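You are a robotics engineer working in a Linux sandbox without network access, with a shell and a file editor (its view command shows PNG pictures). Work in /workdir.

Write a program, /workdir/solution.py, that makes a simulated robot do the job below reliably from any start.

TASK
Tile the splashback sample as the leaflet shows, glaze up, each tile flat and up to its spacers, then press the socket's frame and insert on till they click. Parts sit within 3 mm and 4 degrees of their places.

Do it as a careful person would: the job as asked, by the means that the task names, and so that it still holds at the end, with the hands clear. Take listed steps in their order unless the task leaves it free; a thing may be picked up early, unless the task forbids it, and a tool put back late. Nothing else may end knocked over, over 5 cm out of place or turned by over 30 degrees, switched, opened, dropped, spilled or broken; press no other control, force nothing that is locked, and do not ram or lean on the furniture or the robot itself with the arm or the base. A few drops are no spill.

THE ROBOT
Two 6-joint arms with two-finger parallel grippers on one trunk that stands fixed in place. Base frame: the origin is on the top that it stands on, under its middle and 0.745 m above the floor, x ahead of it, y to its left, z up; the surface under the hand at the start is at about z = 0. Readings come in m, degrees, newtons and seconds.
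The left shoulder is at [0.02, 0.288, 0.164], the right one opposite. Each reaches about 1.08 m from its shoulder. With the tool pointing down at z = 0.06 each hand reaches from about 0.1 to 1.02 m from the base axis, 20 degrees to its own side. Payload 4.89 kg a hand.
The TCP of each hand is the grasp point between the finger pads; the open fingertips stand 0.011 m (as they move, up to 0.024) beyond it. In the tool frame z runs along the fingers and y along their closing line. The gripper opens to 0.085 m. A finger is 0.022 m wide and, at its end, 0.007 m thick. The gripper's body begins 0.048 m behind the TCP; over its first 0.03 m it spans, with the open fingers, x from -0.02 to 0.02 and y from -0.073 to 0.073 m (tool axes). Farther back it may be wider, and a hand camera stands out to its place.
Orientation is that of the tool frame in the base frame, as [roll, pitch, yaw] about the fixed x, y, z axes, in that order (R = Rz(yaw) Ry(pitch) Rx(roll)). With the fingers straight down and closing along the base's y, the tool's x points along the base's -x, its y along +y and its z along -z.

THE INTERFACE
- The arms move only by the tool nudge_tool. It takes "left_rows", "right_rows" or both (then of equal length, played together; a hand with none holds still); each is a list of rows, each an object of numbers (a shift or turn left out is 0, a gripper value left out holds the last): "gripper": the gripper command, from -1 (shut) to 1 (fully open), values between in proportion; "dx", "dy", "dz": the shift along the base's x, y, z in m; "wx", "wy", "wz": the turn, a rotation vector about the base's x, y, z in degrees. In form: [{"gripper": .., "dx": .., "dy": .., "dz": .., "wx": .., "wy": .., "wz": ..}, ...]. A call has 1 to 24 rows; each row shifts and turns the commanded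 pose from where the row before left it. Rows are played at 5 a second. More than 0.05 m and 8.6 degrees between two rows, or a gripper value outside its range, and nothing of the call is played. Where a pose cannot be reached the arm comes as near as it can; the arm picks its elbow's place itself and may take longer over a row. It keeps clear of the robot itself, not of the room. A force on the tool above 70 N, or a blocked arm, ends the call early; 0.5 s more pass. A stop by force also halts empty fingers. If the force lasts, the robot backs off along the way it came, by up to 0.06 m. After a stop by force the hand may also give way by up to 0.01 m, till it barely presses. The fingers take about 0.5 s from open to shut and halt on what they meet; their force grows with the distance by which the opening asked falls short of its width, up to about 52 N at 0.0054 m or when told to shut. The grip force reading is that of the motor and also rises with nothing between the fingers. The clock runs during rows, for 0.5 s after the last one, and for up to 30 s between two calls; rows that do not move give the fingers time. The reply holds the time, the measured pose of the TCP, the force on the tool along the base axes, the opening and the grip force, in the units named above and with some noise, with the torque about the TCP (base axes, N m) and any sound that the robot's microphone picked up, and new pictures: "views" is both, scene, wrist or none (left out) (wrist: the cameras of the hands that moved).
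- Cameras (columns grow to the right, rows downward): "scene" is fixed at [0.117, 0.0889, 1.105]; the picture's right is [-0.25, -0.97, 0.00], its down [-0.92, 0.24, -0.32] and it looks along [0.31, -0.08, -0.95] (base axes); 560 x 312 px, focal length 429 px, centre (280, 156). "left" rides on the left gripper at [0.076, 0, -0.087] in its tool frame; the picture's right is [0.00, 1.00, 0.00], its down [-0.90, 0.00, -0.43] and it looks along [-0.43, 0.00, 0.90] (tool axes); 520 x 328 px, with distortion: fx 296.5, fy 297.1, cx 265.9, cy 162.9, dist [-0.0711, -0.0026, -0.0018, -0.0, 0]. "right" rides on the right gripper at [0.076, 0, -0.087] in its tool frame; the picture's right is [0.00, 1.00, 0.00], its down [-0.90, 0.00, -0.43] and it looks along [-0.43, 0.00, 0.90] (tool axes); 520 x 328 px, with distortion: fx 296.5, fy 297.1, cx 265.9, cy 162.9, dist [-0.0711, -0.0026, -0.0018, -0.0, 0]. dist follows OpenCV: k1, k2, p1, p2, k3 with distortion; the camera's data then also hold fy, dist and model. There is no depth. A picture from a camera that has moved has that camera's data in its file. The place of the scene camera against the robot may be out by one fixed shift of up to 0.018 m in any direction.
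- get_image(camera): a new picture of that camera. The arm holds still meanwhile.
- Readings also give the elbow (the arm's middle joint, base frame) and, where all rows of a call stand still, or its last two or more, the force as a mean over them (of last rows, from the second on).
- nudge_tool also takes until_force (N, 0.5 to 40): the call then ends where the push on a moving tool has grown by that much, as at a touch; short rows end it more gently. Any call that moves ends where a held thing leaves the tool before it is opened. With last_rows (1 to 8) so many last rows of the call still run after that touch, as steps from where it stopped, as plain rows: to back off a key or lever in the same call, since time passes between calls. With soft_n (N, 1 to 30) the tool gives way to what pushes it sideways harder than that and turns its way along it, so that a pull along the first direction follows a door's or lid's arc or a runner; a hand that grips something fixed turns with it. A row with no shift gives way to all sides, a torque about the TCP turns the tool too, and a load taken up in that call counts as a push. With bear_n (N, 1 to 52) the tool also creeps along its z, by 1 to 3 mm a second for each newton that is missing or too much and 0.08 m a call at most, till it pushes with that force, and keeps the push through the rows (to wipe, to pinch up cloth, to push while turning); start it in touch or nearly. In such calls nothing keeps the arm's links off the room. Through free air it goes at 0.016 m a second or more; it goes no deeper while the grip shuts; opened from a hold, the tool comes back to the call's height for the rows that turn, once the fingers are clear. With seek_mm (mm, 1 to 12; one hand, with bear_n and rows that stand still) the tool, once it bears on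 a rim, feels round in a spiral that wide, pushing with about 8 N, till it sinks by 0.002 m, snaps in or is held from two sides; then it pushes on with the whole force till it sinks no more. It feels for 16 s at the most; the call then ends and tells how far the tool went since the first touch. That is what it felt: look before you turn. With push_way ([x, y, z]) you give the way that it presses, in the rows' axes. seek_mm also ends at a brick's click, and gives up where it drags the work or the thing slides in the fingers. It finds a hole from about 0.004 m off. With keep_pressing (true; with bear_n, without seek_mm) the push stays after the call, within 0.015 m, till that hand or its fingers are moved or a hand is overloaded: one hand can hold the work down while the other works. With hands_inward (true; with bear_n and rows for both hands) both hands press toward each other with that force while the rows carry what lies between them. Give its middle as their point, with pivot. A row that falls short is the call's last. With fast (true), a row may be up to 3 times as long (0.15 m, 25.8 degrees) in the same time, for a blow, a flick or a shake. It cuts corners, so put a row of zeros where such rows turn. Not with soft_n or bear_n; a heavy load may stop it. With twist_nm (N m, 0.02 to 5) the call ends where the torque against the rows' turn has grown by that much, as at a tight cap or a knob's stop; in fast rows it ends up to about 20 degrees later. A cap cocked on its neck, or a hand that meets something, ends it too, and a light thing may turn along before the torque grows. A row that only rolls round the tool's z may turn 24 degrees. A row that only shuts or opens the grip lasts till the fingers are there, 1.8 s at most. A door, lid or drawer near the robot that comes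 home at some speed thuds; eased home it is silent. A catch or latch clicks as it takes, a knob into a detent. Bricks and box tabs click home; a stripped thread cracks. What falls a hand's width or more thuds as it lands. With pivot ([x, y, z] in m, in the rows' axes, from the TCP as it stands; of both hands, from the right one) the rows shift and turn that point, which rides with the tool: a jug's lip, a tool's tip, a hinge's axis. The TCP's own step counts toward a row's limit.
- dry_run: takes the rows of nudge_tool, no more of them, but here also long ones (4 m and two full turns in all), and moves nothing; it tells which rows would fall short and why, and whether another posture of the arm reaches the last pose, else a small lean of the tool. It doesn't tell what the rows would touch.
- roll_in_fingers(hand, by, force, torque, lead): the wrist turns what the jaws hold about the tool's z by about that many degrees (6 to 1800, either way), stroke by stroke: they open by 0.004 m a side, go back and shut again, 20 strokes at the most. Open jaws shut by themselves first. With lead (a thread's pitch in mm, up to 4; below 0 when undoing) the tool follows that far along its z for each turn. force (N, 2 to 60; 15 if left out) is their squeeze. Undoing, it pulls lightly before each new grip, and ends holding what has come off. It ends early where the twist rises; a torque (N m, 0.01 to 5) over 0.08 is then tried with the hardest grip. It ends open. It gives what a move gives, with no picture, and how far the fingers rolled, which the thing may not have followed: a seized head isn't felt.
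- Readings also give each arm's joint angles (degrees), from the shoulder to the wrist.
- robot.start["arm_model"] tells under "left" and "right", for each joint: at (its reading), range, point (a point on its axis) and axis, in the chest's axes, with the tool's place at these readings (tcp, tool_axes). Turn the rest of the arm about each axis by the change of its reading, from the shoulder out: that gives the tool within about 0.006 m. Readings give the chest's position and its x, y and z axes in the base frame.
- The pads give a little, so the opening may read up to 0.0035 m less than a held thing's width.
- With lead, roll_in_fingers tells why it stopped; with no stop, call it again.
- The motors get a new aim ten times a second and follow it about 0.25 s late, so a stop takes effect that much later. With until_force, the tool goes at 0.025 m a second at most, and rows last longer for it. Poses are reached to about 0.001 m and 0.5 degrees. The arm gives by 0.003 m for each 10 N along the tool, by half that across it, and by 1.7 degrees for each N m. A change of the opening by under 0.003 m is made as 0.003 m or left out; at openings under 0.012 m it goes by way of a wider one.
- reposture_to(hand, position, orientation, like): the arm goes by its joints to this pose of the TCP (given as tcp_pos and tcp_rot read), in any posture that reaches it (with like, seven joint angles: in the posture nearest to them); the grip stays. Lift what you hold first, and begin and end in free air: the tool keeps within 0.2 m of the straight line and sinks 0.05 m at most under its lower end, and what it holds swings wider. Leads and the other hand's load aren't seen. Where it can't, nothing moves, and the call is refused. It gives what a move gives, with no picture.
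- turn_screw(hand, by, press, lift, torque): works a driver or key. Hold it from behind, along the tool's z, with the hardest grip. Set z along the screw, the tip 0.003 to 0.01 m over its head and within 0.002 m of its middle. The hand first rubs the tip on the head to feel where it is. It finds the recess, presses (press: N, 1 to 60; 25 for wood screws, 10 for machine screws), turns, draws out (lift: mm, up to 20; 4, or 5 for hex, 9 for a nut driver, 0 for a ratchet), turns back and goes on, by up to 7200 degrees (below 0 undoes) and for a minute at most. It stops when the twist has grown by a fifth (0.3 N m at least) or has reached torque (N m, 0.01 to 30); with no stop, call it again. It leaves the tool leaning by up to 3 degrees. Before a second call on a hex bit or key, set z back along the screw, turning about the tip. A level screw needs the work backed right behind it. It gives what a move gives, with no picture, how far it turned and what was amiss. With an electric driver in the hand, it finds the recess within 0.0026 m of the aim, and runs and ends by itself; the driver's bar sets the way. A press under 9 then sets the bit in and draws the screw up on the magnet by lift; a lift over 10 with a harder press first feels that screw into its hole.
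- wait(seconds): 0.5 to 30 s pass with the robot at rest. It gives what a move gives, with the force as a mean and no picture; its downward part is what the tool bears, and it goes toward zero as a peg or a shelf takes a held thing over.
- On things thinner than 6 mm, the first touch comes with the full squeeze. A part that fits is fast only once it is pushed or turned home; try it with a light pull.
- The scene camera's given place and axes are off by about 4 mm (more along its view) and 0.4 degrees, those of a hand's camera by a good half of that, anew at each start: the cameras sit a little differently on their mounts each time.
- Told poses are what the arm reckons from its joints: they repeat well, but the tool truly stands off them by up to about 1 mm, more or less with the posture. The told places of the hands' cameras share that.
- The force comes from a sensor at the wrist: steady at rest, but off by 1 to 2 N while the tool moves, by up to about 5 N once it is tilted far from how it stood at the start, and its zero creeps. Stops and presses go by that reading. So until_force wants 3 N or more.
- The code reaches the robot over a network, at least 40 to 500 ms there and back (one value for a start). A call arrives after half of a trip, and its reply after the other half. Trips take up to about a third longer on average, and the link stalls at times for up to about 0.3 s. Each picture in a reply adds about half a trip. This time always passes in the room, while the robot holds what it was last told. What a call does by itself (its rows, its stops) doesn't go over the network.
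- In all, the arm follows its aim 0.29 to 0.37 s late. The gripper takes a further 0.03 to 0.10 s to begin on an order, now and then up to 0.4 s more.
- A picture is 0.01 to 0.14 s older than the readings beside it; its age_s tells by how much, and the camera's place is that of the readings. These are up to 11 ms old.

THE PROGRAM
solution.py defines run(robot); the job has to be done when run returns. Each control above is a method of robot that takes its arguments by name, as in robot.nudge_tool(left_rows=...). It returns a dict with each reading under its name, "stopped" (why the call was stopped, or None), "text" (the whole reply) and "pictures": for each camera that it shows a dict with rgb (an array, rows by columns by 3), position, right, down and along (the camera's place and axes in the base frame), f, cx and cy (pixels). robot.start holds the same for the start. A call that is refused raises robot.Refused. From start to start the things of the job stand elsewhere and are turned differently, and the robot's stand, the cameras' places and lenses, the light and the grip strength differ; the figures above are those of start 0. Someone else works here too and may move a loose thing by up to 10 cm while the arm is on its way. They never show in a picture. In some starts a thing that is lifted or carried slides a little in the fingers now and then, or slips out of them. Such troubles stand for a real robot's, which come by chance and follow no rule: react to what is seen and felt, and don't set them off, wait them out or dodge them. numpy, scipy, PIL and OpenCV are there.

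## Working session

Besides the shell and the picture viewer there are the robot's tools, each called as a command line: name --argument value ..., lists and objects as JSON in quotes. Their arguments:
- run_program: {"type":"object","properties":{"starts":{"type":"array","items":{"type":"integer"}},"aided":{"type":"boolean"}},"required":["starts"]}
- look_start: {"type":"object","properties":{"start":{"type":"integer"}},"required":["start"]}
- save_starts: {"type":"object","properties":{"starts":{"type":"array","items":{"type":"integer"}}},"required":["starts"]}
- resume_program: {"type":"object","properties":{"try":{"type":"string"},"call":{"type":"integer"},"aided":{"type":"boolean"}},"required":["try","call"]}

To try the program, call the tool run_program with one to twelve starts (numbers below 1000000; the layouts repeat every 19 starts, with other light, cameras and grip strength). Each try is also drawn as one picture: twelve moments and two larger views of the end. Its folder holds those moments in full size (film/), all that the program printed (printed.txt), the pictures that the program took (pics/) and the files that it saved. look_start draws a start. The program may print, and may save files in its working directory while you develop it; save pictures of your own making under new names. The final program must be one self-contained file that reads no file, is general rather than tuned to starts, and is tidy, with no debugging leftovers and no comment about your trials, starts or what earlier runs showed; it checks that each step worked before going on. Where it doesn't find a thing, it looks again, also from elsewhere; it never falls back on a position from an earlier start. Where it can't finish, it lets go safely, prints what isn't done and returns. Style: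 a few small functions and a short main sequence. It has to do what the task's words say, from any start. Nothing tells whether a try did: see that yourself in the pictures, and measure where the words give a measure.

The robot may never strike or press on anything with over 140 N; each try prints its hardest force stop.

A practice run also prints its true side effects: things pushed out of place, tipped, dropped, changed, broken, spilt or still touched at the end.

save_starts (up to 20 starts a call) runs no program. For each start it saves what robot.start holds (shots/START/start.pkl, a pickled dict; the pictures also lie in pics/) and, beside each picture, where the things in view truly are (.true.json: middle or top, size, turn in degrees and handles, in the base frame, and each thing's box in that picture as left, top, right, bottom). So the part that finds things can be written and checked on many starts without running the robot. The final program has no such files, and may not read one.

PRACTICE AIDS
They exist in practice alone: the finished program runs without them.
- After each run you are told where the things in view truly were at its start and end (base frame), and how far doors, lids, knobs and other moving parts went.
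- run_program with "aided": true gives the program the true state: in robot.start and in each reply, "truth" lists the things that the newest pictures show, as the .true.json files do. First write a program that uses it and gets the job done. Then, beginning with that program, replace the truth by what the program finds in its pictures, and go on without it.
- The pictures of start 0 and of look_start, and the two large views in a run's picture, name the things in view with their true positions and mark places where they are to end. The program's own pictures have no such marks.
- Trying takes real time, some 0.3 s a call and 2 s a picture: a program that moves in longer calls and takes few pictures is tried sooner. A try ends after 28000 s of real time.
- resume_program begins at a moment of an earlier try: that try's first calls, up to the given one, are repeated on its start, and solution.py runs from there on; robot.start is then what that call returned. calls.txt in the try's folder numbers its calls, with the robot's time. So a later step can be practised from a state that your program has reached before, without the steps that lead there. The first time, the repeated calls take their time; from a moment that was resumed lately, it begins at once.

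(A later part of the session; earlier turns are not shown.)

```bash
cd /workdir && cat main.py
```

```text
"""Tile the splashback sample as its leaflet shows, then click the socket on.

Lengths are in mm, angles in degrees, and poses are 4x4 matrices. A part's frame lies in the
middle of its top face. The wall's lies on its adhesive bed, x away from the robot, y to the left.
"""
from collections import namedtuple
from copy import copy
from itertools import product

import cv2
import numpy as np
from numpy.linalg import inv, norm
from scipy.spatial.transform import Rotation


class Setback(Exception):
    """A step did not work out."""


# ---------------------------------------------------------------- geometry

def pose(shift=(0, 0, 0), turn=(0, 0, 0)):
    matrix = np.eye(4)
    matrix[:3, :3] = Rotation.from_rotvec(turn, degrees=True).as_matrix()
    matrix[:3, 3] = shift
    return matrix


def level(x, y, z, yaw=0):
    return pose((x, y, z), (0, 0, yaw))


def downward(x, y, z, yaw, lean=0):
    """A hand pointing down. At yaw 0 it closes along y, and it leans about its closing line."""
    return level(x, y, z, yaw) @ pose(turn=(0, 180 - lean, 0))


def raised(at, by):
    return level(0, 0, by) @ at


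def turn_of(at):
    return Rotation.from_matrix(at[:3, :3]).as_rotvec(degrees=True)


def tilt_of(at):
    return np.degrees(np.arccos(np.clip(at[2, 2], -1, 1)))


def levelled(at):
    return level(*at[:3, 3], np.degrees(np.arctan2(at[1, 0] - at[0, 1], at[0, 0] + at[1, 1])))


def apply(at, points):
    return np.asarray(points, float) @ at[:3, :3].T + at[:3, 3]


def distance(a, b):
    return norm(a[:3, 3] - b[:3, 3])


def near(a, b, mm, degrees):
    return distance(a, b) < mm and norm(turn_of(inv(a) @ b)) < degrees


def loop(corners, z=0):
    return [(x, y, z) for x, y in corners + corners[:1]]


def rectangle(half_x, half_y, z=0):
    return loop([(-half_x, -half_y), (half_x, -half_y), (half_x, half_y), (-half_x, half_y)], z)


# ---------------------------------------------------------------- the kit and the gripper

class Shape:
    """Edges to look for in pictures; outlines run with the material on their left."""

    def __init__(self, lines, height=8, colour=None, symmetry=1, grips=(), rest=(0, 30), spacing=2):
        self.lines = [np.array(line, float) for line in lines]
        self.height, self.colour, self.symmetry, self.grips = height, colour, symmetry, grips
        self.rest = rest
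        sides = [(a, b, norm(b - a)) for line in self.lines for a, b in zip(line, line[1:])]
        samples = [(a + (b - a) * share, (b - a) / length, number if length > 15 else -1)
                   for number, (a, b, length) in enumerate(sides)
                   for share in np.linspace(0, 1, int(length / spacing) + 2)[1:-1]]
        self.points, self.along, self.side = map(np.array, zip(*samples))
        self.inward = np.cross((0, 0, 1), self.along)
        self.half = np.abs(self.lines[0]).max(0)[:2]
        self.face = self.points + 5 * self.inward
        self.face = self.face[norm(self.face[:, None] - self.points, axis=2).min(1) > 4]

    def twins(self, at):
        """The poses in which the part looks and fits the same."""
        return [at @ level(0, 0, 0, 360 * k / self.symmetry) for k in range(self.symmetry)]


def green(r, g, b):
    return g > 1.1 * np.maximum(r, b)


def teal(r, g, b):
    return (b > 1.2 * r) & (b > 0.85 * g)


def pale(r, g, b):
    return (g > 75) & (g > 0.85 * r) & (r > 0.8 * g) & (b > 0.62 * g)


Grip = namedtuple("Grip", "x y yaw width bite")
Step = namedtuple("Step", "name part place slide clicks proud", defaults=(0, False, 1.8))
Found = namedtuple("Found", "part at score")
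Plan = namedtuple("Plan", "cost key width opening grasp place")

BOX = level(-24.5, 0, 12)
ACROSS = [Grip(0, y, 90, 50, 6) for y in (0, 15, -15)]
RECESS = loop([(19.7 * np.cos(a), -19.7 * np.sin(a)) for a in np.radians(range(0, 360, 9))])
BLOCK = Shape([rectangle(92, 165)])
TRIM, TRIMS = Shape([rectangle(80, 1.5)], 9), (level(0, 156.5, 9), level(0, -156.5, 9))
WALL = Shape([rectangle(92, 165), apply(BOX, rectangle(28, 28)), apply(BOX, rectangle(25, 25)[::-1])],
             colour=pale, symmetry=4)
LEFT_CUT = Shape([loop([(-25, -47), (5, -47), (5, -75), (25, -75), (25, 75), (-25, 75)], -1)],
                 colour=green, grips=[Grip(0, -3, 90, 50, 6)])
RIGHT_CUT = Shape([loop([(-25, -75), (25, -75), (25, 75), (5, 75), (5, 47), (-25, 47)], -1)],
                  colour=green, grips=[Grip(0, 3, 90, 50, 6)])
NOTCHED = Shape([loop([(-25, -75), (25, -75), (25, -30), (-1, -30), (-1, 30), (25, 30), (25, 75),
                       (-25, 75)], -1)],
                colour=teal, grips=[Grip(-13, y, 90, 24, 6) for y in (0, 12, -12)], rest=(-13, 30))
WHOLE = Shape([rectangle(25, 75, -1)], colour=teal, symmetry=2, grips=ACROSS)
HALF = Shape([rectangle(25, 37, -1)], colour=pale, symmetry=2, grips=ACROSS)
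FRAME = Shape([rectangle(40.2, 40.2), rectangle(29, 29)[::-1]], 10, pale, 4,
              [Grip(0, 0, yaw, 81, 7) for yaw in (0, 90)], rest=(0, 63))
INSERT = Shape([rectangle(28, 28), RECESS], 29, pale, 2, [Grip(0, 0, yaw, 56, 7) for yaw in (90, 0)], rest=(0, 39))

# The leaflet's steps. An outer tile is laid a finger's thickness off its place and slid home.
STEPS = (
    Step("left corner cut tile", LEFT_CUT, level(0, 76.6, 8)),
    Step("right corner cut tile", RIGHT_CUT, level(0, -76.6, 8)),
    Step("notched tile", NOTCHED, level(-53, 0, 8), -13),
    Step("whole tile", WHOLE, level(53, 0, 8), 13),
    Step("back left half tile", HALF, level(53, 114.7, 8), 13),
    Step("front left half tile", HALF, level(-53, 114.7, 8), -13),
    Step("back right half tile", HALF, level(53, -114.7, 8), 13),
    Step("front right half tile", HALF, level(-53, -114.7, 8), -13),
    Step("socket frame", FRAME, raised(BOX, 6), clicks=True, proud=3),
    Step("socket insert", INSERT, raised(BOX, 9), clicks=True, proud=9),
)

OPEN = 85.3
PADS = Shape([[(x, side * (OPEN / 2 + y), z) for x, y, z in line] for side in (1, -1) for line in (
    [(-11, 0, -24), (-11, 0, 9)], [(-9, 0, 10.7), (9, 0, 10.7)],
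    [(9.3, 0.5, 10.7), (9.3, 6.5, 10.7)], [(11, 1.5, -26.8), (11, 7, -26.8)])], spacing=1)


def fingertip(gap):
    """How far the fingertips stand beyond the TCP; they swing on links of 57 mm."""
    return np.sqrt(57.15 ** 2 - (gap / 2 - 5.3) ** 2) - 32.7


def finger(gap, side):
    """Points on one finger and its knuckle, in the tool frame."""
    profile = ((0, 7, 11), (5, 8, 11), (9, 11, 11), (20, 13, 11), (34, 15, 11), (41, 22, 14),
               (48, 31, 20), (60, 31, 20))
    return np.array([(across * half_width, side * (gap / 2 + out * thick), fingertip(gap) - up)
                     for up, thick, half_width in profile
                     for across in (-1, -0.5, 0, 0.5, 1) for out in (0, 0.5, 1)])


# ---------------------------------------------------------------- seeing

class View:
    """A hand camera's picture, with a mask of what the hand leaves in sight."""

    def __init__(self, picture, correction=np.eye(4)):
        self.rgb = cv2.GaussianBlur(np.float32(picture["rgb"]), (0, 0), 0.7)
        self.slope = norm(np.dstack(np.gradient(self.rgb, axis=(0, 1))), axis=2)
        self.clear = np.pad(np.ones(np.subtract(self.rgb.shape[:2], 8), np.float32), 4)
        self.focal = np.array([picture["f"], picture.get("fy", picture["f"])])
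        self.centre = np.array([picture["cx"], picture["cy"]])
        self.lens = picture.get("dist", np.zeros(5))
        axes = [picture[name] for name in ("right", "down", "along")]
        told = np.column_stack(axes + [np.multiply(picture["position"], 1000)])
        self.camera = correction @ np.vstack([told, (0, 0, 0, 1)])

    def project(self, points):
        local = apply(inv(self.camera), points)
        x, y = (np.clip(local[..., k] / np.maximum(local[..., 2], 1), -1.3, 1.3) for k in (0, 1))
        k1, k2, p1, p2, k3 = self.lens
        r2 = x * x + y * y
        bend = 1 + r2 * (k1 + r2 * (k2 + r2 * k3))
        u = x * bend + 2 * p1 * x * y + p2 * (r2 + 2 * x * x)
        v = y * bend + 2 * p2 * x * y + p1 * (r2 + 2 * y * y)
        return np.stack([u, v], -1) * self.focal + self.centre

    def read(self, image, points):
        """The image's values at those of the points that are in sight."""
        pixels = self.project(points)
        return sample(image, pixels)[sample(self.clear, pixels) > 0.5]

    def hide(self, points):
        hull = cv2.convexHull(np.int32(self.project(points)))
        cv2.fillConvexPoly(self.clear, hull, 0)
        cv2.polylines(self.clear, [hull], True, 0, 5)

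    def without(self, part, at):
        """This view with the part masked out."""
        view, mask = copy(self), np.zeros_like(self.clear)
        for depth in np.linspace(0, part.height, 5):
            face = [np.int32(self.project(apply(at, line - (0, 0, depth)))) for line in part.lines]
            cv2.fillPoly(mask, face if part is FRAME else face[:1], 1)
        view.clear = self.clear * (1 - cv2.dilate(mask, np.ones((7, 7))))
        return view


def sample(image, pixels):
    pixels = np.float32(pixels)
    grid = pixels.reshape(len(pixels), -1, 2)
    return cv2.remap(image, grid, None, cv2.INTER_LINEAR).reshape(pixels.shape[:-1] + image.shape[2:])


def find_edges(view, shape, at, reach):
    """For each outline point: its pixel, its normal, and the offset of the edge seen (or NaN)."""
    pixels = view.project(apply(at, shape.points))
    along = view.project(apply(at, shape.points + shape.along)) - pixels
    along /= norm(along, axis=1, keepdims=True) + 1e-9
    normals = along[:, ::-1] * (-1, 1)
    offsets = np.arange(-reach - 1, reach + 1.1, 0.5)
    scans = pixels[:, None] + offsets[:, None] * normals[:, None]
    profile = np.mean([sample(view.rgb, scans + k * along[:, None]) for k in (-1.5, 0, 1.5)], 0)
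    if shape.colour in (green, teal):
        profile -= 0.8 * profile.mean(2, keepdims=True)  # Highlights on the glaze are colourless.
    slope = norm(profile[:, 2:] - profile[:, :-2], axis=2)
    before, middle, after = slope[:, :-2], slope[:, 1:-1], slope[:, 2:]
    peaks = (middle >= before) & (middle > after) & (middle > 3)
    exact = offsets[2:-2] + (after - before) / np.maximum(2 * middle - before - after, 1e-3) / 4
    best = np.argmax(peaks * middle * np.exp(-(offsets[2:-2] / reach) ** 2), 1)
    seen = peaks.any(1) & (sample(view.clear, pixels) > 0.5)
    return pixels, normals, np.where(seen, exact[np.arange(len(best)), best], np.nan)


def fit(view, shape, guess, slack, reaches=(8, 5, 3, 2, 2)):
    """The pose near the guess that lays the shape on the picture's edges.

    slack says how uncertain the guess is in its three shifts and three turns.
    """
    def moved(change):
        return guess @ pose(change[:3], change[3:])

    change, prior = np.zeros(6), np.diag(1 / np.square(slack))
    for reach in reaches:
        pixels, normals, offsets = find_edges(view, shape, moved(change), reach)
        nudged = [view.project(apply(moved(change + e), shape.points)) for e in 0.1 * np.eye(6)]
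        seen = np.isfinite(offsets)
        slopes, offsets = 10 * ((nudged - pixels) * normals).sum(2).T[seen], offsets[seen]
        step = np.zeros(6)
        for scale in np.multiply(reach, (1, 0.5, 0.3, 0.3)):
            weighted = slopes.T / (1 + ((offsets - slopes @ step) / scale) ** 2) ** 2
            step = np.linalg.solve(weighted @ slopes + prior, weighted @ offsets - prior @ change)
        change += step
    return moved(change)


def best_shift(view, shape, guess, spans, step=0.7):
    """The guess, shifted within these spans to where its outline lies on the sharpest edges."""
    shifts = np.array(list(product(*(np.arange(-span, span + 0.1, step) for span in spans))))
    pixels = view.project(apply(guess, shifts[:, None] + shape.points))
    return guess @ pose(shifts[sample(np.sqrt(view.slope) * view.clear, pixels).sum(1).argmax()])


def support(view, shape, at, in_sight=0.4):
    """The share of the outline in sight that lies on edges, less if a whole side is missing."""
    pixels, _, offsets = find_edges(view, shape, at, 2)
    visible, hit = sample(view.clear, pixels) > 0.5, np.abs(offsets) < 1.2
    if visible.mean() < in_sight:
        return 0
    sides = [hit[visible & (shape.side == number)] for number in np.unique(shape.side)]
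    missing = sum(len(side) > 5 and side.mean() < 0.3 for side in sides)
    return hit[visible].mean() - 0.08 * missing


def outline_matches(view, part, z, cell=2.5):
    """Level poses at height z at which the picture's edges run like the part's outline."""
    drop = view.camera[2, 3] - z
    middle = view.camera[:2, 3] - view.camera[:2, 2] * drop / view.camera[2, 2]
    radius = int(norm(part.half) / cell) + 2
    xs, ys = (c + np.arange(-0.6 * drop - 100, 0.6 * drop + 100, cell) for c in middle)
    pixels = view.project(np.stack(np.broadcast_arrays(xs[:, None], ys, z), -1))
    along_x, along_y = np.gradient(cv2.GaussianBlur(sample(view.rgb, pixels), (0, 0), 0.8), axis=(0, 1))
    field = ((along_x + 1j * along_y) ** 2).sum(2)
    field *= sample(view.clear, pixels) / (np.abs(field) + 100)
    field = np.float32(np.dstack([field.real, field.imag]))
    best = np.zeros(np.subtract(field.shape[:2], 2 * radius))
    yaws = np.zeros_like(best)
    for yaw in np.arange(-180 / part.symmetry, 180 / part.symmetry, 130 / radius):
        turn = level(0, 0, 0, yaw)
        i, j, _ = np.int32(np.round(apply(turn, part.points) / cell) + radius).T
        nx, ny, _ = apply(turn, part.inward).T
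        template = np.zeros((2 * radius + 1, 2 * radius + 1, 2), np.float32)
        np.add.at(template, (i, j), np.c_[nx * nx - ny * ny, 2 * nx * ny] / len(i))
        score = cv2.matchTemplate(field, template, cv2.TM_CCORR)
        yaws[score > best] = yaw
        best = np.maximum(best, score)
    peaks = np.argwhere((best == cv2.dilate(best, np.ones((11, 11)))) & (best > 0.4))
    peaks = sorted(map(tuple, peaks), key=lambda peak: -best[peak])[:12]
    return [level(xs[i + radius], ys[j + radius], z, yaws[i, j]) for i, j in peaks]


def has_colour(view, part, at):
    colours = view.read(view.rgb, apply(at, part.face))
    return len(colours) > 0 and part.colour(*colours.T).mean() > (0.6 if part.colour is pale else 0.2)


def likeness(view, part, at, in_sight=0.4):
    """The outline's support, if it is sharp all round a plain face of the part's colour; else 0."""
    share = support(view, part, at, in_sight)
    if not share or not has_colour(view, part, at):
        return 0
    outline, face = (view.read(view.slope, apply(at, points)) for points in (part.points, part.face))
    contrast = np.percentile(outline, 12) / (np.percentile(face, 85) + 0.1)
    return share * (part is WALL or contrast > (2 if part.colour is pale else 0.8))


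def align_pin_holes(view, at):
    """The insert's pose with its y through the two dark pin holes."""
    holes = [(x, y, z) for x in (-1, 1) for y in (-10.5, -8.5, 8.5, 10.5) for z in (-6, -8)]
    return min((at, at @ level(0, 0, 0, 90)),
               key=lambda option: sample(view.rgb, view.project(apply(option, holes))).mean())
< truncated lines 329-447 >
...ue
            view = View({**pictures[-1], "rgb": np.mean([p["rgb"] for p in pictures], 0)})
            guess = best_shift(view, PADS, self.at, (7, 7, 7))
            pads = fit(view, PADS, guess, (3, 3, 3, 0.2, 0.2, 0.2), (3, 2, 2))
            if support(view, PADS, pads) > 0.8:
                self.mount = inv(pads) @ self.at
                return
        raise Setback(f"the {self.name} camera does not make out its fingers")

    def park(self):
        """Swing round to the back, so that the other arm has the whole bench."""
        self.go(*self.swing)

    def unpark(self):
        self.go(*self.swing[::-1])


# ---------------------------------------------------------------- what is where

class Bench:
    def __init__(self, robot):
        self.arm, self.idle = Arm(robot, "left", 1), Arm(robot, "right", -1)
        self.wall = self.board = None
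        self.loose, self.laid, self.done, self.failed_grasps = [], {}, [], []

    def prepare(self):
        self.idle.calibrate()
        self.idle.park()
        self.arm.calibrate()
        for attempt in range(3):
            self.survey(attempt)
            if self.wall is not None:
                self.inspect()
                self.board = self.wall @ level(-43, 0, -47)
                return
        raise Setback("the sample wall is not to be seen")

    def swap_arms(self):
        self.arm.park()
        self.arm, self.idle = self.idle, self.arm
        self.arm.unpark()
        self.inspect()

    def survey(self, attempt):
        """Look over the bench for the wall and the loose parts; each attempt looks from elsewhere."""
        x, shift, yaw, lean = ((340, 0, 90, -15), (330, -60, 60, -5), (400, 30, 20, -20))[attempt % 3]
        arm, views = self.arm, []
        arm.jaws(OPEN)
        for y in (350, 200, 50, -100, -250):
            spot = downward(x, (y + shift) * arm.side, 320, -yaw * arm.side, lean)
            if arm.reaches(spot):
                arm.go(spot)
                views.append(arm.look())
        walls = [found for view in views for found in detect(view, WALL, 56, in_sight=0.6)]
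        if walls:
            self.wall = levelled(max(walls, key=lambda found: found.score).at)
        self.loose = self.find_loose(views, [step.part for step in STEPS[len(self.done):]], (22, 64))

    def find_loose(self, views, wanted, heights, in_sight=0.8):
        """The likeliest sightings of the wanted parts, leaving out those already laid."""
        found = [one for view, part, z in product(views, set(wanted), heights)
                 for one in detect(view, part, z, in_sight)]
        taken, loose = [Found(step.part, self.wall @ step.place, 1) for step in self.done], []
        for one in sorted(found, key=lambda one: -one.score):
            clash = any(distance(one.at, other.at) < 20 for other in loose) or any(
                one.part is other.part and distance(one.at, other.at) < 7 for other in taken)
            if not clash and sum(other.part is one.part for other in loose) < wanted.count(one.part):
                loose.append(one)
        return loose

    def bare_wall(self, view):
        """The view without what stands up from the wall and hides its edges."""
        for at in TRIMS:
            view = view.without(TRIM, self.wall @ at)
        for step in self.done:
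            if step.clicks:
                view = view.without(step.part, self.wall @ step.place)
        return view

    def track_wall(self, view, span):
        """Bring the wall's pose up to date; False if it is not within this span of where it was."""
        view = self.bare_wall(view)
        guess = best_shift(view, WALL, self.wall, (span, span, 0))
        at = fit(view, WALL, guess, (1.5, 1.5, span / 3, 0.01, 0.01, span / 3), (3, 2, 2))
        seen = support(view, WALL, at, in_sight=0.1) > 0.55
        if seen:
            self.wall = levelled(at)
        return seen

    def inspect(self):
        """Look at the whole wall to see what lies on it, then at its box from close by to aim."""
        arm = self.arm
        for attempt in (1, 2, 3):
            arm.go(self.wall @ downward(-15, 50 * arm.side, 205, -90 * arm.side, -10))
            arm.jaws(OPEN)
            view = arm.look()
            if self.track_wall(view, span=7):
                break
            self.survey(attempt)
        else:
            raise Setback("the sample wall is not to be seen")
        self.laid = {}
        for step in reversed(STEPS[:len(self.done) + 1]):
            at = find_near(view, step.part, self.wall @ step.place)
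            if at is not None:
                self.laid[step.name] = inv(self.wall) @ at
                view = view.without(step.part, at) if step.clicks else view
        arm.go(self.wall @ downward(-15, -30 * arm.side, 75, -90 * arm.side))
        self.track_wall(arm.look(), span=2.1)

    def clearance(self, hand, gap, target):
        """How far the fingers would stay from everything but the target."""
        boxes = [(np.eye(4), (2000, 2000)), (self.board, (155, 420)), (self.wall, WALL.half),
                 (self.board @ level(-115, -60, 22), (33, 33)), (self.wall @ BOX, (28, 28))]
        boxes += [(self.wall @ at, TRIM.half) for at in TRIMS]
        boxes += [(self.wall @ step.place, step.part.half) for step in self.done]
        boxes += [(one.at, one.part.half) for one in self.loose if distance(one.at, target.at) > 20]
        points = apply(hand, np.vstack([finger(gap, 1), finger(gap, -1)]))
        local = [(apply(inv(top), points), half) for top, half in boxes]
        return min(np.maximum((np.abs(p[:, :2]) - half).max(1), 2 * p[:, 2]).min() for p, half in local)

    def carrying(self, hand, part=None):
        """That pose of the hand, raised till it and its load pass over the wall."""
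        height = self.wall[2, 3] + 50 + (part.height - 8 if part else 0)
        return raised(hand, max(height - hand[2, 3], 15))


# ---------------------------------------------------------------- picking up

def grasp_options(bench, target, step):
    """The ways for the working arm to take the part, best first; a grasp is hand in part frame."""
    easy, options = downward(0, 0, 0, -70 * bench.arm.side), []
    for (rank, grip), flip, lean, spare in product(enumerate(target.part.grips), (0, 180), (0, 18, -18), (9, 4)):
        corner, opening = 10 * abs(np.sin(np.radians(lean))), min(grip.width + spare, OPEN)
        grasp = (downward(grip.x, grip.y, corner - grip.bite, grip.yaw + flip, lean)
                 @ level(0, 0, -fingertip(grip.width)))
        room = bench.clearance(target.at @ grasp, opening, target)
        place = min(target.part.twins(level(step.slide, 0, 0) @ step.place),
                    key=lambda twin: norm(turn_of(inv(easy) @ twin @ grasp)))
        twist = sum(norm(turn_of(inv(easy) @ at @ grasp)) for at in (target.at, place))
        key = (step.name, rank, lean)
        cost = (3 * max(4 - min(room, spare / 2), 0) + 2 * rank + abs(lean) / 3 + twist / 90
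                + 5 * bench.failed_grasps.count(key))
        if room > 0:
            options.append(Plan(cost, key, grip.width, opening, grasp, place))
    return sorted(options, key=lambda plan: plan.cost)


def plan_grasp(bench, target, step):
    """Choose an arm and a grasp with which both the part and its place are in reach."""
    def awkwardness(arm):
        return distance(arm.foot, target.at) + 1000 * (distance(arm.foot, target.at) < 262)

    for swap in (awkwardness(bench.idle) < awkwardness(bench.arm) - 250, True):
        if swap:
            bench.swap_arms()
        for plan in grasp_options(bench, target, step):
            take, put = target.at @ plan.grasp, bench.wall @ plan.place @ plan.grasp
            over_take, over_put = (bench.carrying(hand, step.part) for hand in (take, put))
            if bench.arm.reaches(over_take, take, over_take, over_put, put):
                return plan
    raise Setback("no hand can get at it")


def approach(bench, step):
    """Bring the open hand over the nearest such part, looking again until it lies as expected."""
    matching = [one for one in bench.loose if one.part is step.part]
    if not matching:
        raise Setback("it is not to be seen")
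    target = min(matching, key=lambda one: distance(one.at, bench.wall @ step.place))
    for _ in range(4):
        plan = plan_grasp(bench, target, step)
        bench.arm.go(bench.carrying(target.at @ plan.grasp, step.part))
        seen = bench.find_loose([bench.arm.look()], [step.part] * len(matching), (target.at[2, 3], 22), 0.6)
        if not seen:
            break
        before, target = target, min(seen, key=lambda one: distance(one.at, target.at))
        bench.loose = [target if one is before else one for one in bench.loose]
        for twin in step.part.twins(target.at):
            if near(twin, before.at, 3, 4):
                return plan, twin
    raise Setback("it is no longer where it was seen")


def pick(bench, step):
    """Take the part and lift it; gives the plan by which it is held."""
    plan, at = approach(bench, step)
    arm = bench.arm
    bench.failed_grasps.append(plan.key)
    arm.jaws(plan.opening)
    short = plan.grasp @ level(0, 0, -16)
    arm.go(raised(at @ short, max(arm.at[2, 3] - (at @ short)[2, 3], 0)))
    if arm.feel((at @ short)[:3, 3] - arm.at[:3, 3], pace=5, force=6):
        raise Setback("the hand met something on its way down")
    view = arm.look()
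    at = fit(view, step.part, at, (2, 2, 2, 0.1, 0.1, 2))
    if likeness(view, step.part, at) < 0.6:
        raise Setback("it is no longer where it was seen")
    arm.settle(at @ short)
    arm.feel(16 * arm.at[:3, 2], pace=2, force=5)
    if distance(arm.at, at @ plan.grasp) > 3:
        raise Setback("the fingers did not get round it")
    arm.jaws(plan.width - 8)
    if abs(arm.gap - plan.width) > 4:
        raise Setback("the fingers did not close on it")
    bench.failed_grasps.pop()
    bench.loose = [one for one in bench.loose if distance(one.at, at) > 20]
    if not arm.shift((0, 0, 15), pace=4):
        raise Setback(arm.reply["stopped"])
    arm.go(bench.carrying(arm.at, step.part))
    return plan


# ---------------------------------------------------------------- putting in place

def see_held(arm, part, grasp):
    """Measure how the part sits in the fingers, where it can slide and swivel between the pads."""
    view, expected = arm.look(), arm.at @ inv(grasp)

    def fitted(guess, swivel):
        slack = np.abs(grasp[:3, :3]) @ np.array([(3, 0.5, 1.5), (0.1, swivel, 0.5)]).T
        return fit(view, part, guess, slack.T.ravel())

    at = max((fitted(arm.at @ pose((slid, 0, 0), (0, swivel, 0)) @ inv(grasp), 2)
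              for swivel in (0, 6, -6) for slid in (0, 2, -2, 4, -4, 7, -7, 10, -10)),
             key=lambda at: support(view, part, at))
    if support(view, part, at) < 0.55:
        raise Setback("it no longer sits well in the fingers")
    if near(at, expected, 15, 2.2):
        at = fitted(level(*at[:3, 3] - expected[:3, 3]) @ expected, 0.02)
    return inv(at) @ arm.at


def lay(bench, step, plan):
    """Lower the part onto its place and let go once it is down; gives where it then lies."""
    arm, place = bench.arm, bench.wall @ plan.place
    arm.go(bench.carrying(place @ plan.grasp, step.part))
    grasp = see_held(arm, step.part, plan.grasp)
    for _ in range(4):
        goal = place @ grasp
        arm.settle(raised(goal, arm.at[2, 3] - goal[2, 3] + 3))
        arm.feel((0, 0, goal[2, 3] - arm.at[2, 3] - 3))
        if arm.at[2, 3] - goal[2, 3] > step.proud and arm.holds():
            arm.play([arm.row()] * 3, bear_n=8, seek_mm=3)
        grasp = see_held(arm, step.part, grasp)
        at = arm.at @ inv(grasp)
        if norm((at - place)[:2, 3]) < 2.5 and (at - place)[2, 3] < step.proud:
            arm.jaws(plan.width + 4)
            arm.shift((0, 0, 20))
            return at
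    raise Setback("it does not go down into its place")


def rest_on(arm, part, at):
    """Set both fingertips lightly on the part; gives the hand's pose in the part's frame."""
    x, gap = part.rest
    arm.jaws(gap)
    hands = [twin @ downward(x, 0, fingertip(gap), yaw) for twin in part.twins(at) for yaw in (0, 180)]
    hand = min(hands, key=lambda hand: norm(turn_of(inv(downward(0, 0, 0, -55 * arm.side)) @ hand)))
    arm.go(raised(hand, max(arm.at[2, 3] - hand[2, 3], 15)))
    arm.settle(raised(hand, 15))
    if not arm.feel((0, 0, -22), pace=1.5):
        raise Setback("the fingers do not find it")
    return inv(at) @ arm.at


def drag(arm, part, at, to):
    """Slide the part under two fingertips."""
    goal = to @ rest_on(arm, part, at)
    for _ in range(2):
        rows = arm.rows([raised(goal, arm.at[2, 3] - goal[2, 3])], mm=1.2, degrees=1)
        arm.play([arm.row()] * 2 + rows + [arm.row()], bear_n=6)
    arm.shift((0, 0, 20))


def slide_home(bench, step, at):
    """Bed the tile and slide it up to its spacers."""
    beyond = level(-np.sign(step.slide), 0, 0)
    drag(bench.arm, step.part, levelled(at), min(step.part.twins(bench.wall @ beyond @ step.place), key=lambda twin: norm(turn_of(inv(at) @ twin))))


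def press_home(bench, step, at):
    """Press on the part, harder each time, until it clicks."""
    arm = bench.arm
    rest_on(arm, step.part, levelled(at))
    for force in (15, 30, 50):
        arm.play([arm.row()] * 8, bear_n=force)
        if "click" in arm.reply["text"]:
            break
    arm.shift((0, 0, 30))


def let_go(arm):
    """Set down whatever is in the hand, open it and rise clear."""
    if arm.holds():
        arm.feel((0, 0, -arm.at[2, 3]), pace=3)
    if arm.gap > 5:
        arm.jaws(arm.gap + 5)
    arm.shift((0, 0, max(150 - arm.at[2, 3], 0)))


def install(bench, step):
    """Do one of the leaflet's steps; after a setback, look round and try again."""
    for attempt in range(8):
        try:
            if step.name in bench.laid:
                at = bench.wall @ bench.laid[step.name]
            else:
                if attempt:
                    bench.survey(attempt - 1)
                at = lay(bench, step, pick(bench, step))
            (press_home if step.clicks else slide_home)(bench, step, at)
        except Setback as setback:
            print(f"{step.name}: {setback}")
            let_go(bench.arm)
        bench.inspect()
        if step.name in bench.laid and near(bench.laid[step.name], step.place, 2, 2):
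            return
    raise Setback(f"gave up on the {step.name}")


def run(robot):
    bench = Bench(robot)
    try:
        bench.prepare()
        for step in STEPS:
            install(bench, step)
            bench.done.append(step)
    except (Setback, robot.Refused) as trouble:
        print(f"Stopped: {trouble}")
        let_go(bench.arm)
    left = [step.name for step in STEPS[len(bench.done):]]
    print("Not done: " + ", ".join(left) if left else "The sample is tiled and the socket is on.")
```

```bash
cd /workdir && cat dbg.py ed.py lg.sh vv.py slips.py; ls; ls runs
```

```text
# ======== development logging
import pickle as _pk, time as _time, sys as _sys
np.set_printoptions(precision=1, suppress=True, linewidth=200)
_log=open('log.txt','w'); _S={'truth':[], 'n':0}
def _p(*a): print(*a,file=_log,flush=True)
_N={id(globals()[k]):k for k in 'BLOCK WALL LEFT_CUT RIGHT_CUT NOTCHED WHOLE HALF FRAME INSERT PADS'.split()}
def _f(T): return ' '.join(f'{v:.1f}' for v in T[:3,3])+' / '+' '.join(f'{v:.1f}' for v in turn_of(T))
class _R:
    def __init__(s,r): s.r=r; s.Refused=r.Refused; s.start=r.start; s.last={}
    def __getattr__(s,k):
        def f(**kw):
            r=getattr(s.r,k)(**kw); _S['n']+=1
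            fr=_sys._getframe(1); st=[]
            while fr and len(st)<5: st.append(fr.f_code.co_name); fr=fr.f_back
            who='<'.join(x for x in st if x not in('play','w','run','_run','install','shift','_lk','_see','_inspect','_survey','picture','prepare'))
            h='left' if 'left_rows' in kw else 'right'
            if k=='nudge_tool':
                ex={a:b for a,b in r.items() if not a.startswith(('left_','right_','chest')) and 'allow' not in a and 'stopped' not in a and 'so far' not in a and a not in('time','text','pictures','stopped','truth')}
                _p(f"#{_S['n']} t{r['time']} {who} {h[0]}{len(kw[h+'_rows'])}",{a:b for a,b in kw.items() if 'rows' not in a} or '',np.array(r[h+'_tcp_pos'])*1000,np.array(r[h+'_tcp_rot']),'F',np.array(r[h+'_force']),'g',round(r[h+'_finger_gap']*1000,1),r[h+'_grasp_force'],('STOP '+r['stopped'][11:120].replace('the force on the tool changed by as much as was asked; the commanded pose now lies on','touch')) if r['stopped'] else '',ex or '')
            elif k=='dry_run': _p(f"#{_S['n']} dry {h[0]}",r['text'][:110].replace('\n','|'))
            else: _p(f"#{_S['n']} {k} {who}")
            if k=='get_image':
                _S['pic']=list(r['pictures'].values())[0]
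                if 'truth' in r:
                    _S['truth']=r['truth']
                    for t in r['truth']:
                        key=(t['name'],tuple(t['centre']),t['yaw'],t['tilt'])
                        if key not in s.last: s.last[key]=1; _p('   TRUE',*key)
            return r
        return f
_look=Arm.look
def _lk(s):
    v=_look(s); _pk.dump(dict(pic={**_S['pic'],'rgb':cv2.imencode('.png',_S['pic']['rgb'])[1]},at=s.at,mount=s.mount,gap=s.gap,truth=_S['truth']),open(f"v{_S['n']:04d}.pkl",'wb')); return v
Arm.look=_lk
_sup=support
def support(view,shape,at,*a,**k):
    r=_sup(view,shape,at,*a,**k); c=_sys._getframe(1).f_code.co_name
    if c=='likeness': c=_sys._getframe(2).f_code.co_name+'<'+_sys._getframe(3).f_code.co_name
    if ('detect' not in c and 'lambda' not in c and 'placing' not in c) or (r>0.6 and 'approach' in c): _p(f'   see {c} {_N.get(id(shape))} {r:.2f} at',_f(at))
    return r
_insp=Bench.inspect
def _inspect(s):
    _insp(s); _p('  CHECK',len(s.done),' | '.join(f'{i}: '+(_f(inv(t.place)@s.laid[t.name]) if t.name in s.laid else 'unseen') for i,t in enumerate(STEPS[:len(s.done)+1])))
Bench.inspect=_inspect
_sh=see_held
def _see(arm,part,grasp):
    r=_sh(arm,part,grasp); _p('  HELD',_N[id(part)],_f(inv(_S['b'].wall)@arm.at@inv(r)),'slid',_f(grasp@inv(r))); return r
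see_held=_see
_pg=plan_grasp
def plan_grasp(bench,*a,**k):
    r=_pg(bench,*a,**k); _p('  PLAN',bench.arm.name,r.key,round(r.cost,1),r.opening); return r
_sv=Bench.survey
def _survey(s,*a):
    _S['b']=s; _sv(s,*a)
    for o in s.loose: _p('  LOOSE',_N[id(o.part)],round(o.score,2),_f(o.at))
Bench.survey=_survey
_print=print
def print(*a,**k):
    _print(*a,**k)
    if 'file' not in k: _print('PRINT',*a,file=_log,flush=True)
_run=run
def run(robot):
    t=_time.process_time(); _run(_R(robot)); _p('cpu',_time.process_time()-t)
s=open('main.py').read()
def sub(a,b,new):
    global s
    assert s.count(a)==1,(s.count(a),a)
    i=s.index(a); j=s.index(b,i) if b else len(s); s=s[:i]+new+s[j:]
def rep(a,b):
    global s
    assert a in s,a; s=s.replace(a,b)
def save():
    compile(s,'main','exec'); open('main.py','w').write(s); open('solution.py','w').write(s+open('dbg.py').read())
#!/bin/bash
# lg.sh run [from to]: short log
L=$(ls runs/$1*/log.txt | head -1)
if [ -n "$2" ]; then sed -n "/^#$2 /,/^#$3 /p" $L | sed -E 's/ +/ /g; s/\[ /[/g; s/ \]/]/g; s/ t[0-9.]+ / /' | cut -c1-170
else awk '/^#/{n=$1} /CHECK|PRINT|HELD|PLAN|cpu/{print n,$0}' $L | sed -E 's/ +/ /g; s/Grip.*//; s/(CHECK [0-9]+ ).*\|/\1/; s/stopped in row . \(/(/; s/; the commanded.*//' | cut -c1-150; fi
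import pickle,glob,sys,cv2,numpy as np
import main as M
from main import *
np.set_printoptions(precision=1,suppress=True,linewidth=170)
NM={'sample wall block':WALL,'left corner cut tile':LEFT_CUT,'right corner cut tile':RIGHT_CUT,'notched tile':NOTCHED,'whole tile':WHOLE,'half tile':HALF,'socket frame':FRAME,'socket insert':INSERT}
def f(T): return ' '.join(f'{v:.1f}' for v in T[:3,3])+' / '+' '.join(f'{v:.1f}' for v in turn_of(T))
def load(run,n=None):
    fn=run if n is None else glob.glob(f'runs/{run}*/v{n:04d}.pkl')[0]
    d=pickle.load(open(fn,'rb')); pic={**d['pic'],'rgb':cv2.imdecode(d['pic']['rgb'],1)}
    v=View(pic,d['at']@d['mount']@inv(d['at']))
    for s in (1,-1): v.hide(apply(d['at'],finger(d['gap'],s)))
    v.d=d; v.raw=pic['rgb']; v.fn=fn[5:-4]; return v
def truths(v,name):
    P=NM[name]; return [level(*(np.array(t['centre'])*1000+(0,0,P.height/2 if P is not WALL else 16)),t['yaw']+90) for t in v.d['truth'] if t['name']==name]
def draw(v,items=(),S=1.5,mask=False):
    im=v.raw*(0.6+0.4*v.clear[...,None]) if mask else v.raw
    im=cv2.resize(np.uint8(im),None,fx=S,fy=S,interpolation=cv2.INTER_CUBIC)[:,:,::-1].copy()
    for sh,T in items:
        for u in (v.project(apply(T,sh.points))+.5)*S-.5: cv2.circle(im,(int(round(u[0])),int(round(u[1]))),0,(0,0,255),1)
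    cv2.putText(im,v.fn,(3,14),0,0.45,(0,255,255),1)
    return im
def mont(ims,cols=2,out='v/a.png'):
    ims=list(ims)
    while len(ims)%cols: ims.append(ims[0]*0)
    cv2.imwrite(out,np.vstack([np.hstack(ims[i:i+cols]) for i in range(0,len(ims),cols)]))
if __name__=='__main__':
    cols,S=int(sys.argv[1]),float(sys.argv[2]); L=[]
    for a in sys.argv[3:]:
        r,ns=a.split(':'); L+=[draw(load(r,int(n)),S=S) for n in ns.split(',')]
    mont(L,cols)
import sys,re,glob
for run in sys.argv[1:]:
  for fn in sorted(glob.glob(f'runs/{run}*/log.txt')):
    L=open(fn).read().split('\n')
    for i,l in enumerate(L):
        if re.match(r'#\d+ t\S+ jaws<pick',l): g=l
        if l.startswith('#') and 'held thing' in l:
            pos=lambda l:re.search(r'\[(.*?)\]',l)[1].split(); t=lambda l:float(l.split()[1][1:])
            nm=[x for x in L[i:i+120] if x.startswith('PRINT')][0][6:].split(':')[0]
            tr=[x for x in L[i:i+150] if 'TRUE' in x and ' '.join(nm.split()[-2:]) in x][:1]
            print(fn[5:-8],l.split()[0],nm,l.split()[2:4],re.search(r'row \d+',l)[0],round(t(l)-t(g),1),*pos(g),'->',*pos(l),*[x[x.index('('):] for x in tr])
dbg.py
ed.py
lg.sh
lib0.py
main.py
mont.py
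pics
runs
shots
slips.py
solution.py
start0
t1.py
t2.py
t3.py
t4.py
t5.py
t6.py
t7.py
t8.py
t9.py
v
vis0.py
vis1.py
vv.py
002_start1
003_start0
004_start0
005_start0
006_start17
006_start4
007_start10
007_start11
007_start2
007_start3
007_start4
007_start6
007_start7
007_start8
008_start11
009_start0
010_start0
011_start0
012_start0
013_start1
014_start1
014_start3
```

```bash
cd /workdir && sed -n 322,465p main.py
```

```text
def align_pin_holes(view, at):
    """The insert's pose with its y through the two dark pin holes."""
    holes = [(x, y, z) for x in (-1, 1) for y in (-10.5, -8.5, 8.5, 10.5) for z in (-6, -8)]
    return min((at, at @ level(0, 0, 0, 90)),
               key=lambda option: sample(view.rgb, view.project(apply(option, holes))).mean())


def detect(view, part, z, in_sight=0.8):
    """Every such part in the picture that lies face up with its top at about height z."""
    found = []
    for guess in outline_matches(view, part, z):
        if has_colour(view, part, guess):
            at = fit(view, part, guess, (6, 6, 6, 6, 6, 4), (8, 6, 4, 3, 2, 2))
            if tilt_of(at) < max(distance(at, view.camera) / 70, 3):
                at = fit(view, part, levelled(at), (3, 3, 3, 0.01, 0.01, 2), (3, 2, 2))
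            share = likeness(view, part, at, in_sight)
            if share > 0.75:
                at = align_pin_holes(view, at) if part is INSERT else at
                found.append(Found(part, at, share - distance(at, view.camera) / 3000))
    return found


def find_near(view, part, place):
    """The part's pose, if it lies flat on this place or not far off it; else None."""
    guesses = [twin for at in outline_matches(view, part, place[2, 3]) for twin in part.twins(at)]
    fits = [fit(view, part, best_shift(view, part, guess, (2.1, 2.1, 0)), (2, 2, 0.5, 0.5, 0.5, 3), (4, 3, 2, 2))
            for guess in [place] + guesses if near(guess, place, 25, 20)]
    at = max(fits, key=lambda at: likeness(view, part, at))
    return at if likeness(view, part, at) > 0.7 else None


# ---------------------------------------------------------------- one arm

class Arm:
    def __init__(self, robot, name, side):
        self.robot, self.name, self.side = robot, name, side
        self.foot = level(60, 420 * side, 0)
        self.mount = np.eye(4)
        self.reply = robot.wait(seconds=0.5)
        self.swing = [self.foot @ level(0, 0, 0, angle * side)
                      @ downward(400, -134 * side, 330, -40 * side) for angle in range(0, 161, 32)]

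    @property
    def at(self):
        turn = Rotation.from_euler("xyz", self.reply[self.name + "_tcp_rot"], degrees=True)
        return pose(np.multiply(self.reply[self.name + "_tcp_pos"], 1000), turn.as_rotvec(degrees=True))

    @property
    def gap(self):
        return 1000 * self.reply[self.name + "_finger_gap"]

    def holds(self):
        return self.gap > 5 and self.reply[self.name + "_grasp_force"] > 15

    @staticmethod
    def row(shift=(0, 0, 0), turn=(0, 0, 0)):
        values = np.r_[np.divide(shift, 1000), turn].tolist()
        return dict(zip(("dx", "dy", "dz", "wx", "wy", "wz"), values))

    def rows(self, goals, mm=40, degrees=8):
        """Rows along straight lines through the goals; the wrist turns by way of its middle."""
        middle, path = downward(0, 0, 0, -40 * self.side), [self.at]
        for goal in goals:
            ends = [np.r_[at[:3, 3], turn_of(at @ inv(middle))] for at in (path[-1], goal)]
            span = ends[1] - ends[0]
            count = int(max(norm(span[:3]) / mm, norm(span[3:]) / degrees)) + 1
            path += [pose(v[:3], v[3:]) @ middle for v in np.linspace(*ends, count + 1)[1:]]
        return [self.row(b[:3, 3] - a[:3, 3], turn_of(b @ inv(a))) for a, b in zip(path, path[1:])]

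    def play(self, rows, **options):
        """Play the rows; False if something stopped them."""
        for first in range(0, len(rows), 24):
            self.reply = self.robot.nudge_tool(**{self.name + "_rows": rows[first:first + 24]}, **options)
            if self.reply["stopped"]:
                return False
        return True

    def reaches(self, *goals):
        rows = self.rows(goals, mm=1000, degrees=45)
        return "every row is in reach" in self.robot.dry_run(**{self.name + "_rows": rows})["text"]

    def go(self, *goals):
        if not self.play(self.rows(goals) + [self.row()]) or not near(self.at, goals[-1], 5, 3):
            raise Setback(self.reply["stopped"] or f"the {self.name} hand fell short of its goal")

    def settle(self, goal):
        """Go to the goal and take up what error is left."""
        self.go(goal)
        for _ in range(4):
            shift, turn = goal[:3, 3] - self.at[:3, 3], turn_of(goal @ inv(self.at))
            shift, turn = shift * (np.abs(shift) > 0.5), turn * (np.abs(turn) > 0.3)
            if not shift.any() and not turn.any():
                return
            self.play([self.row(0.5 * shift, 0.5 * turn), self.row()])

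    def shift(self, way, pace=20, **options):
        count = int(norm(way) / pace) + 1
        return self.play([self.row(np.divide(way, count))] * count, **options)

    def feel(self, way, pace=1.2, force=4):
        """Move until the hand or its load touches something; True if it did."""
        return not self.shift(way, pace, until_force=force)

    def jaws(self, gap):
        self.play([{"gripper": float(np.clip(gap / 42.5 - 1, -1, 1))}, self.row()])

    def picture(self):
        return self.robot.get_image(camera=self.name)["pictures"][self.name]

    def look(self):
        view = View(self.picture(), self.at @ self.mount @ inv(self.at))
        for side in (1, -1):
            view.hide(apply(self.at, finger(self.gap, side)))
        return view

    def calibrate(self):
        """Find how the camera sits from the open pads; averaging blurs what lies behind them."""
        self.jaws(OPEN)
        pictures = []
        for k in range(6):
            self.go(downward(400 - 15 * k, (300 - 30 * k) * self.side, 300, -60 * self.side))
            pictures.append(self.picture())
            if len(pictures) < 3:
                continue
            view = View({**pictures[-1], "rgb": np.mean([p["rgb"] for p in pictures], 0)})
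            guess = best_shift(view, PADS, self.at, (7, 7, 7))
            pads = fit(view, PADS, guess, (3, 3, 3, 0.2, 0.2, 0.2), (3, 2, 2))
            if support(view, PADS, pads) > 0.8:
                self.mount = inv(pads) @ self.at
                return
        raise Setback(f"the {self.name} camera does not make out its fingers")

    def park(self):
        """Swing round to the back, so that the other arm has the whole bench."""
        self.go(*self.swing)

    def unpark(self):
        self.go(*self.swing[::-1])


# ---------------------------------------------------------------- what is where

class Bench:
```

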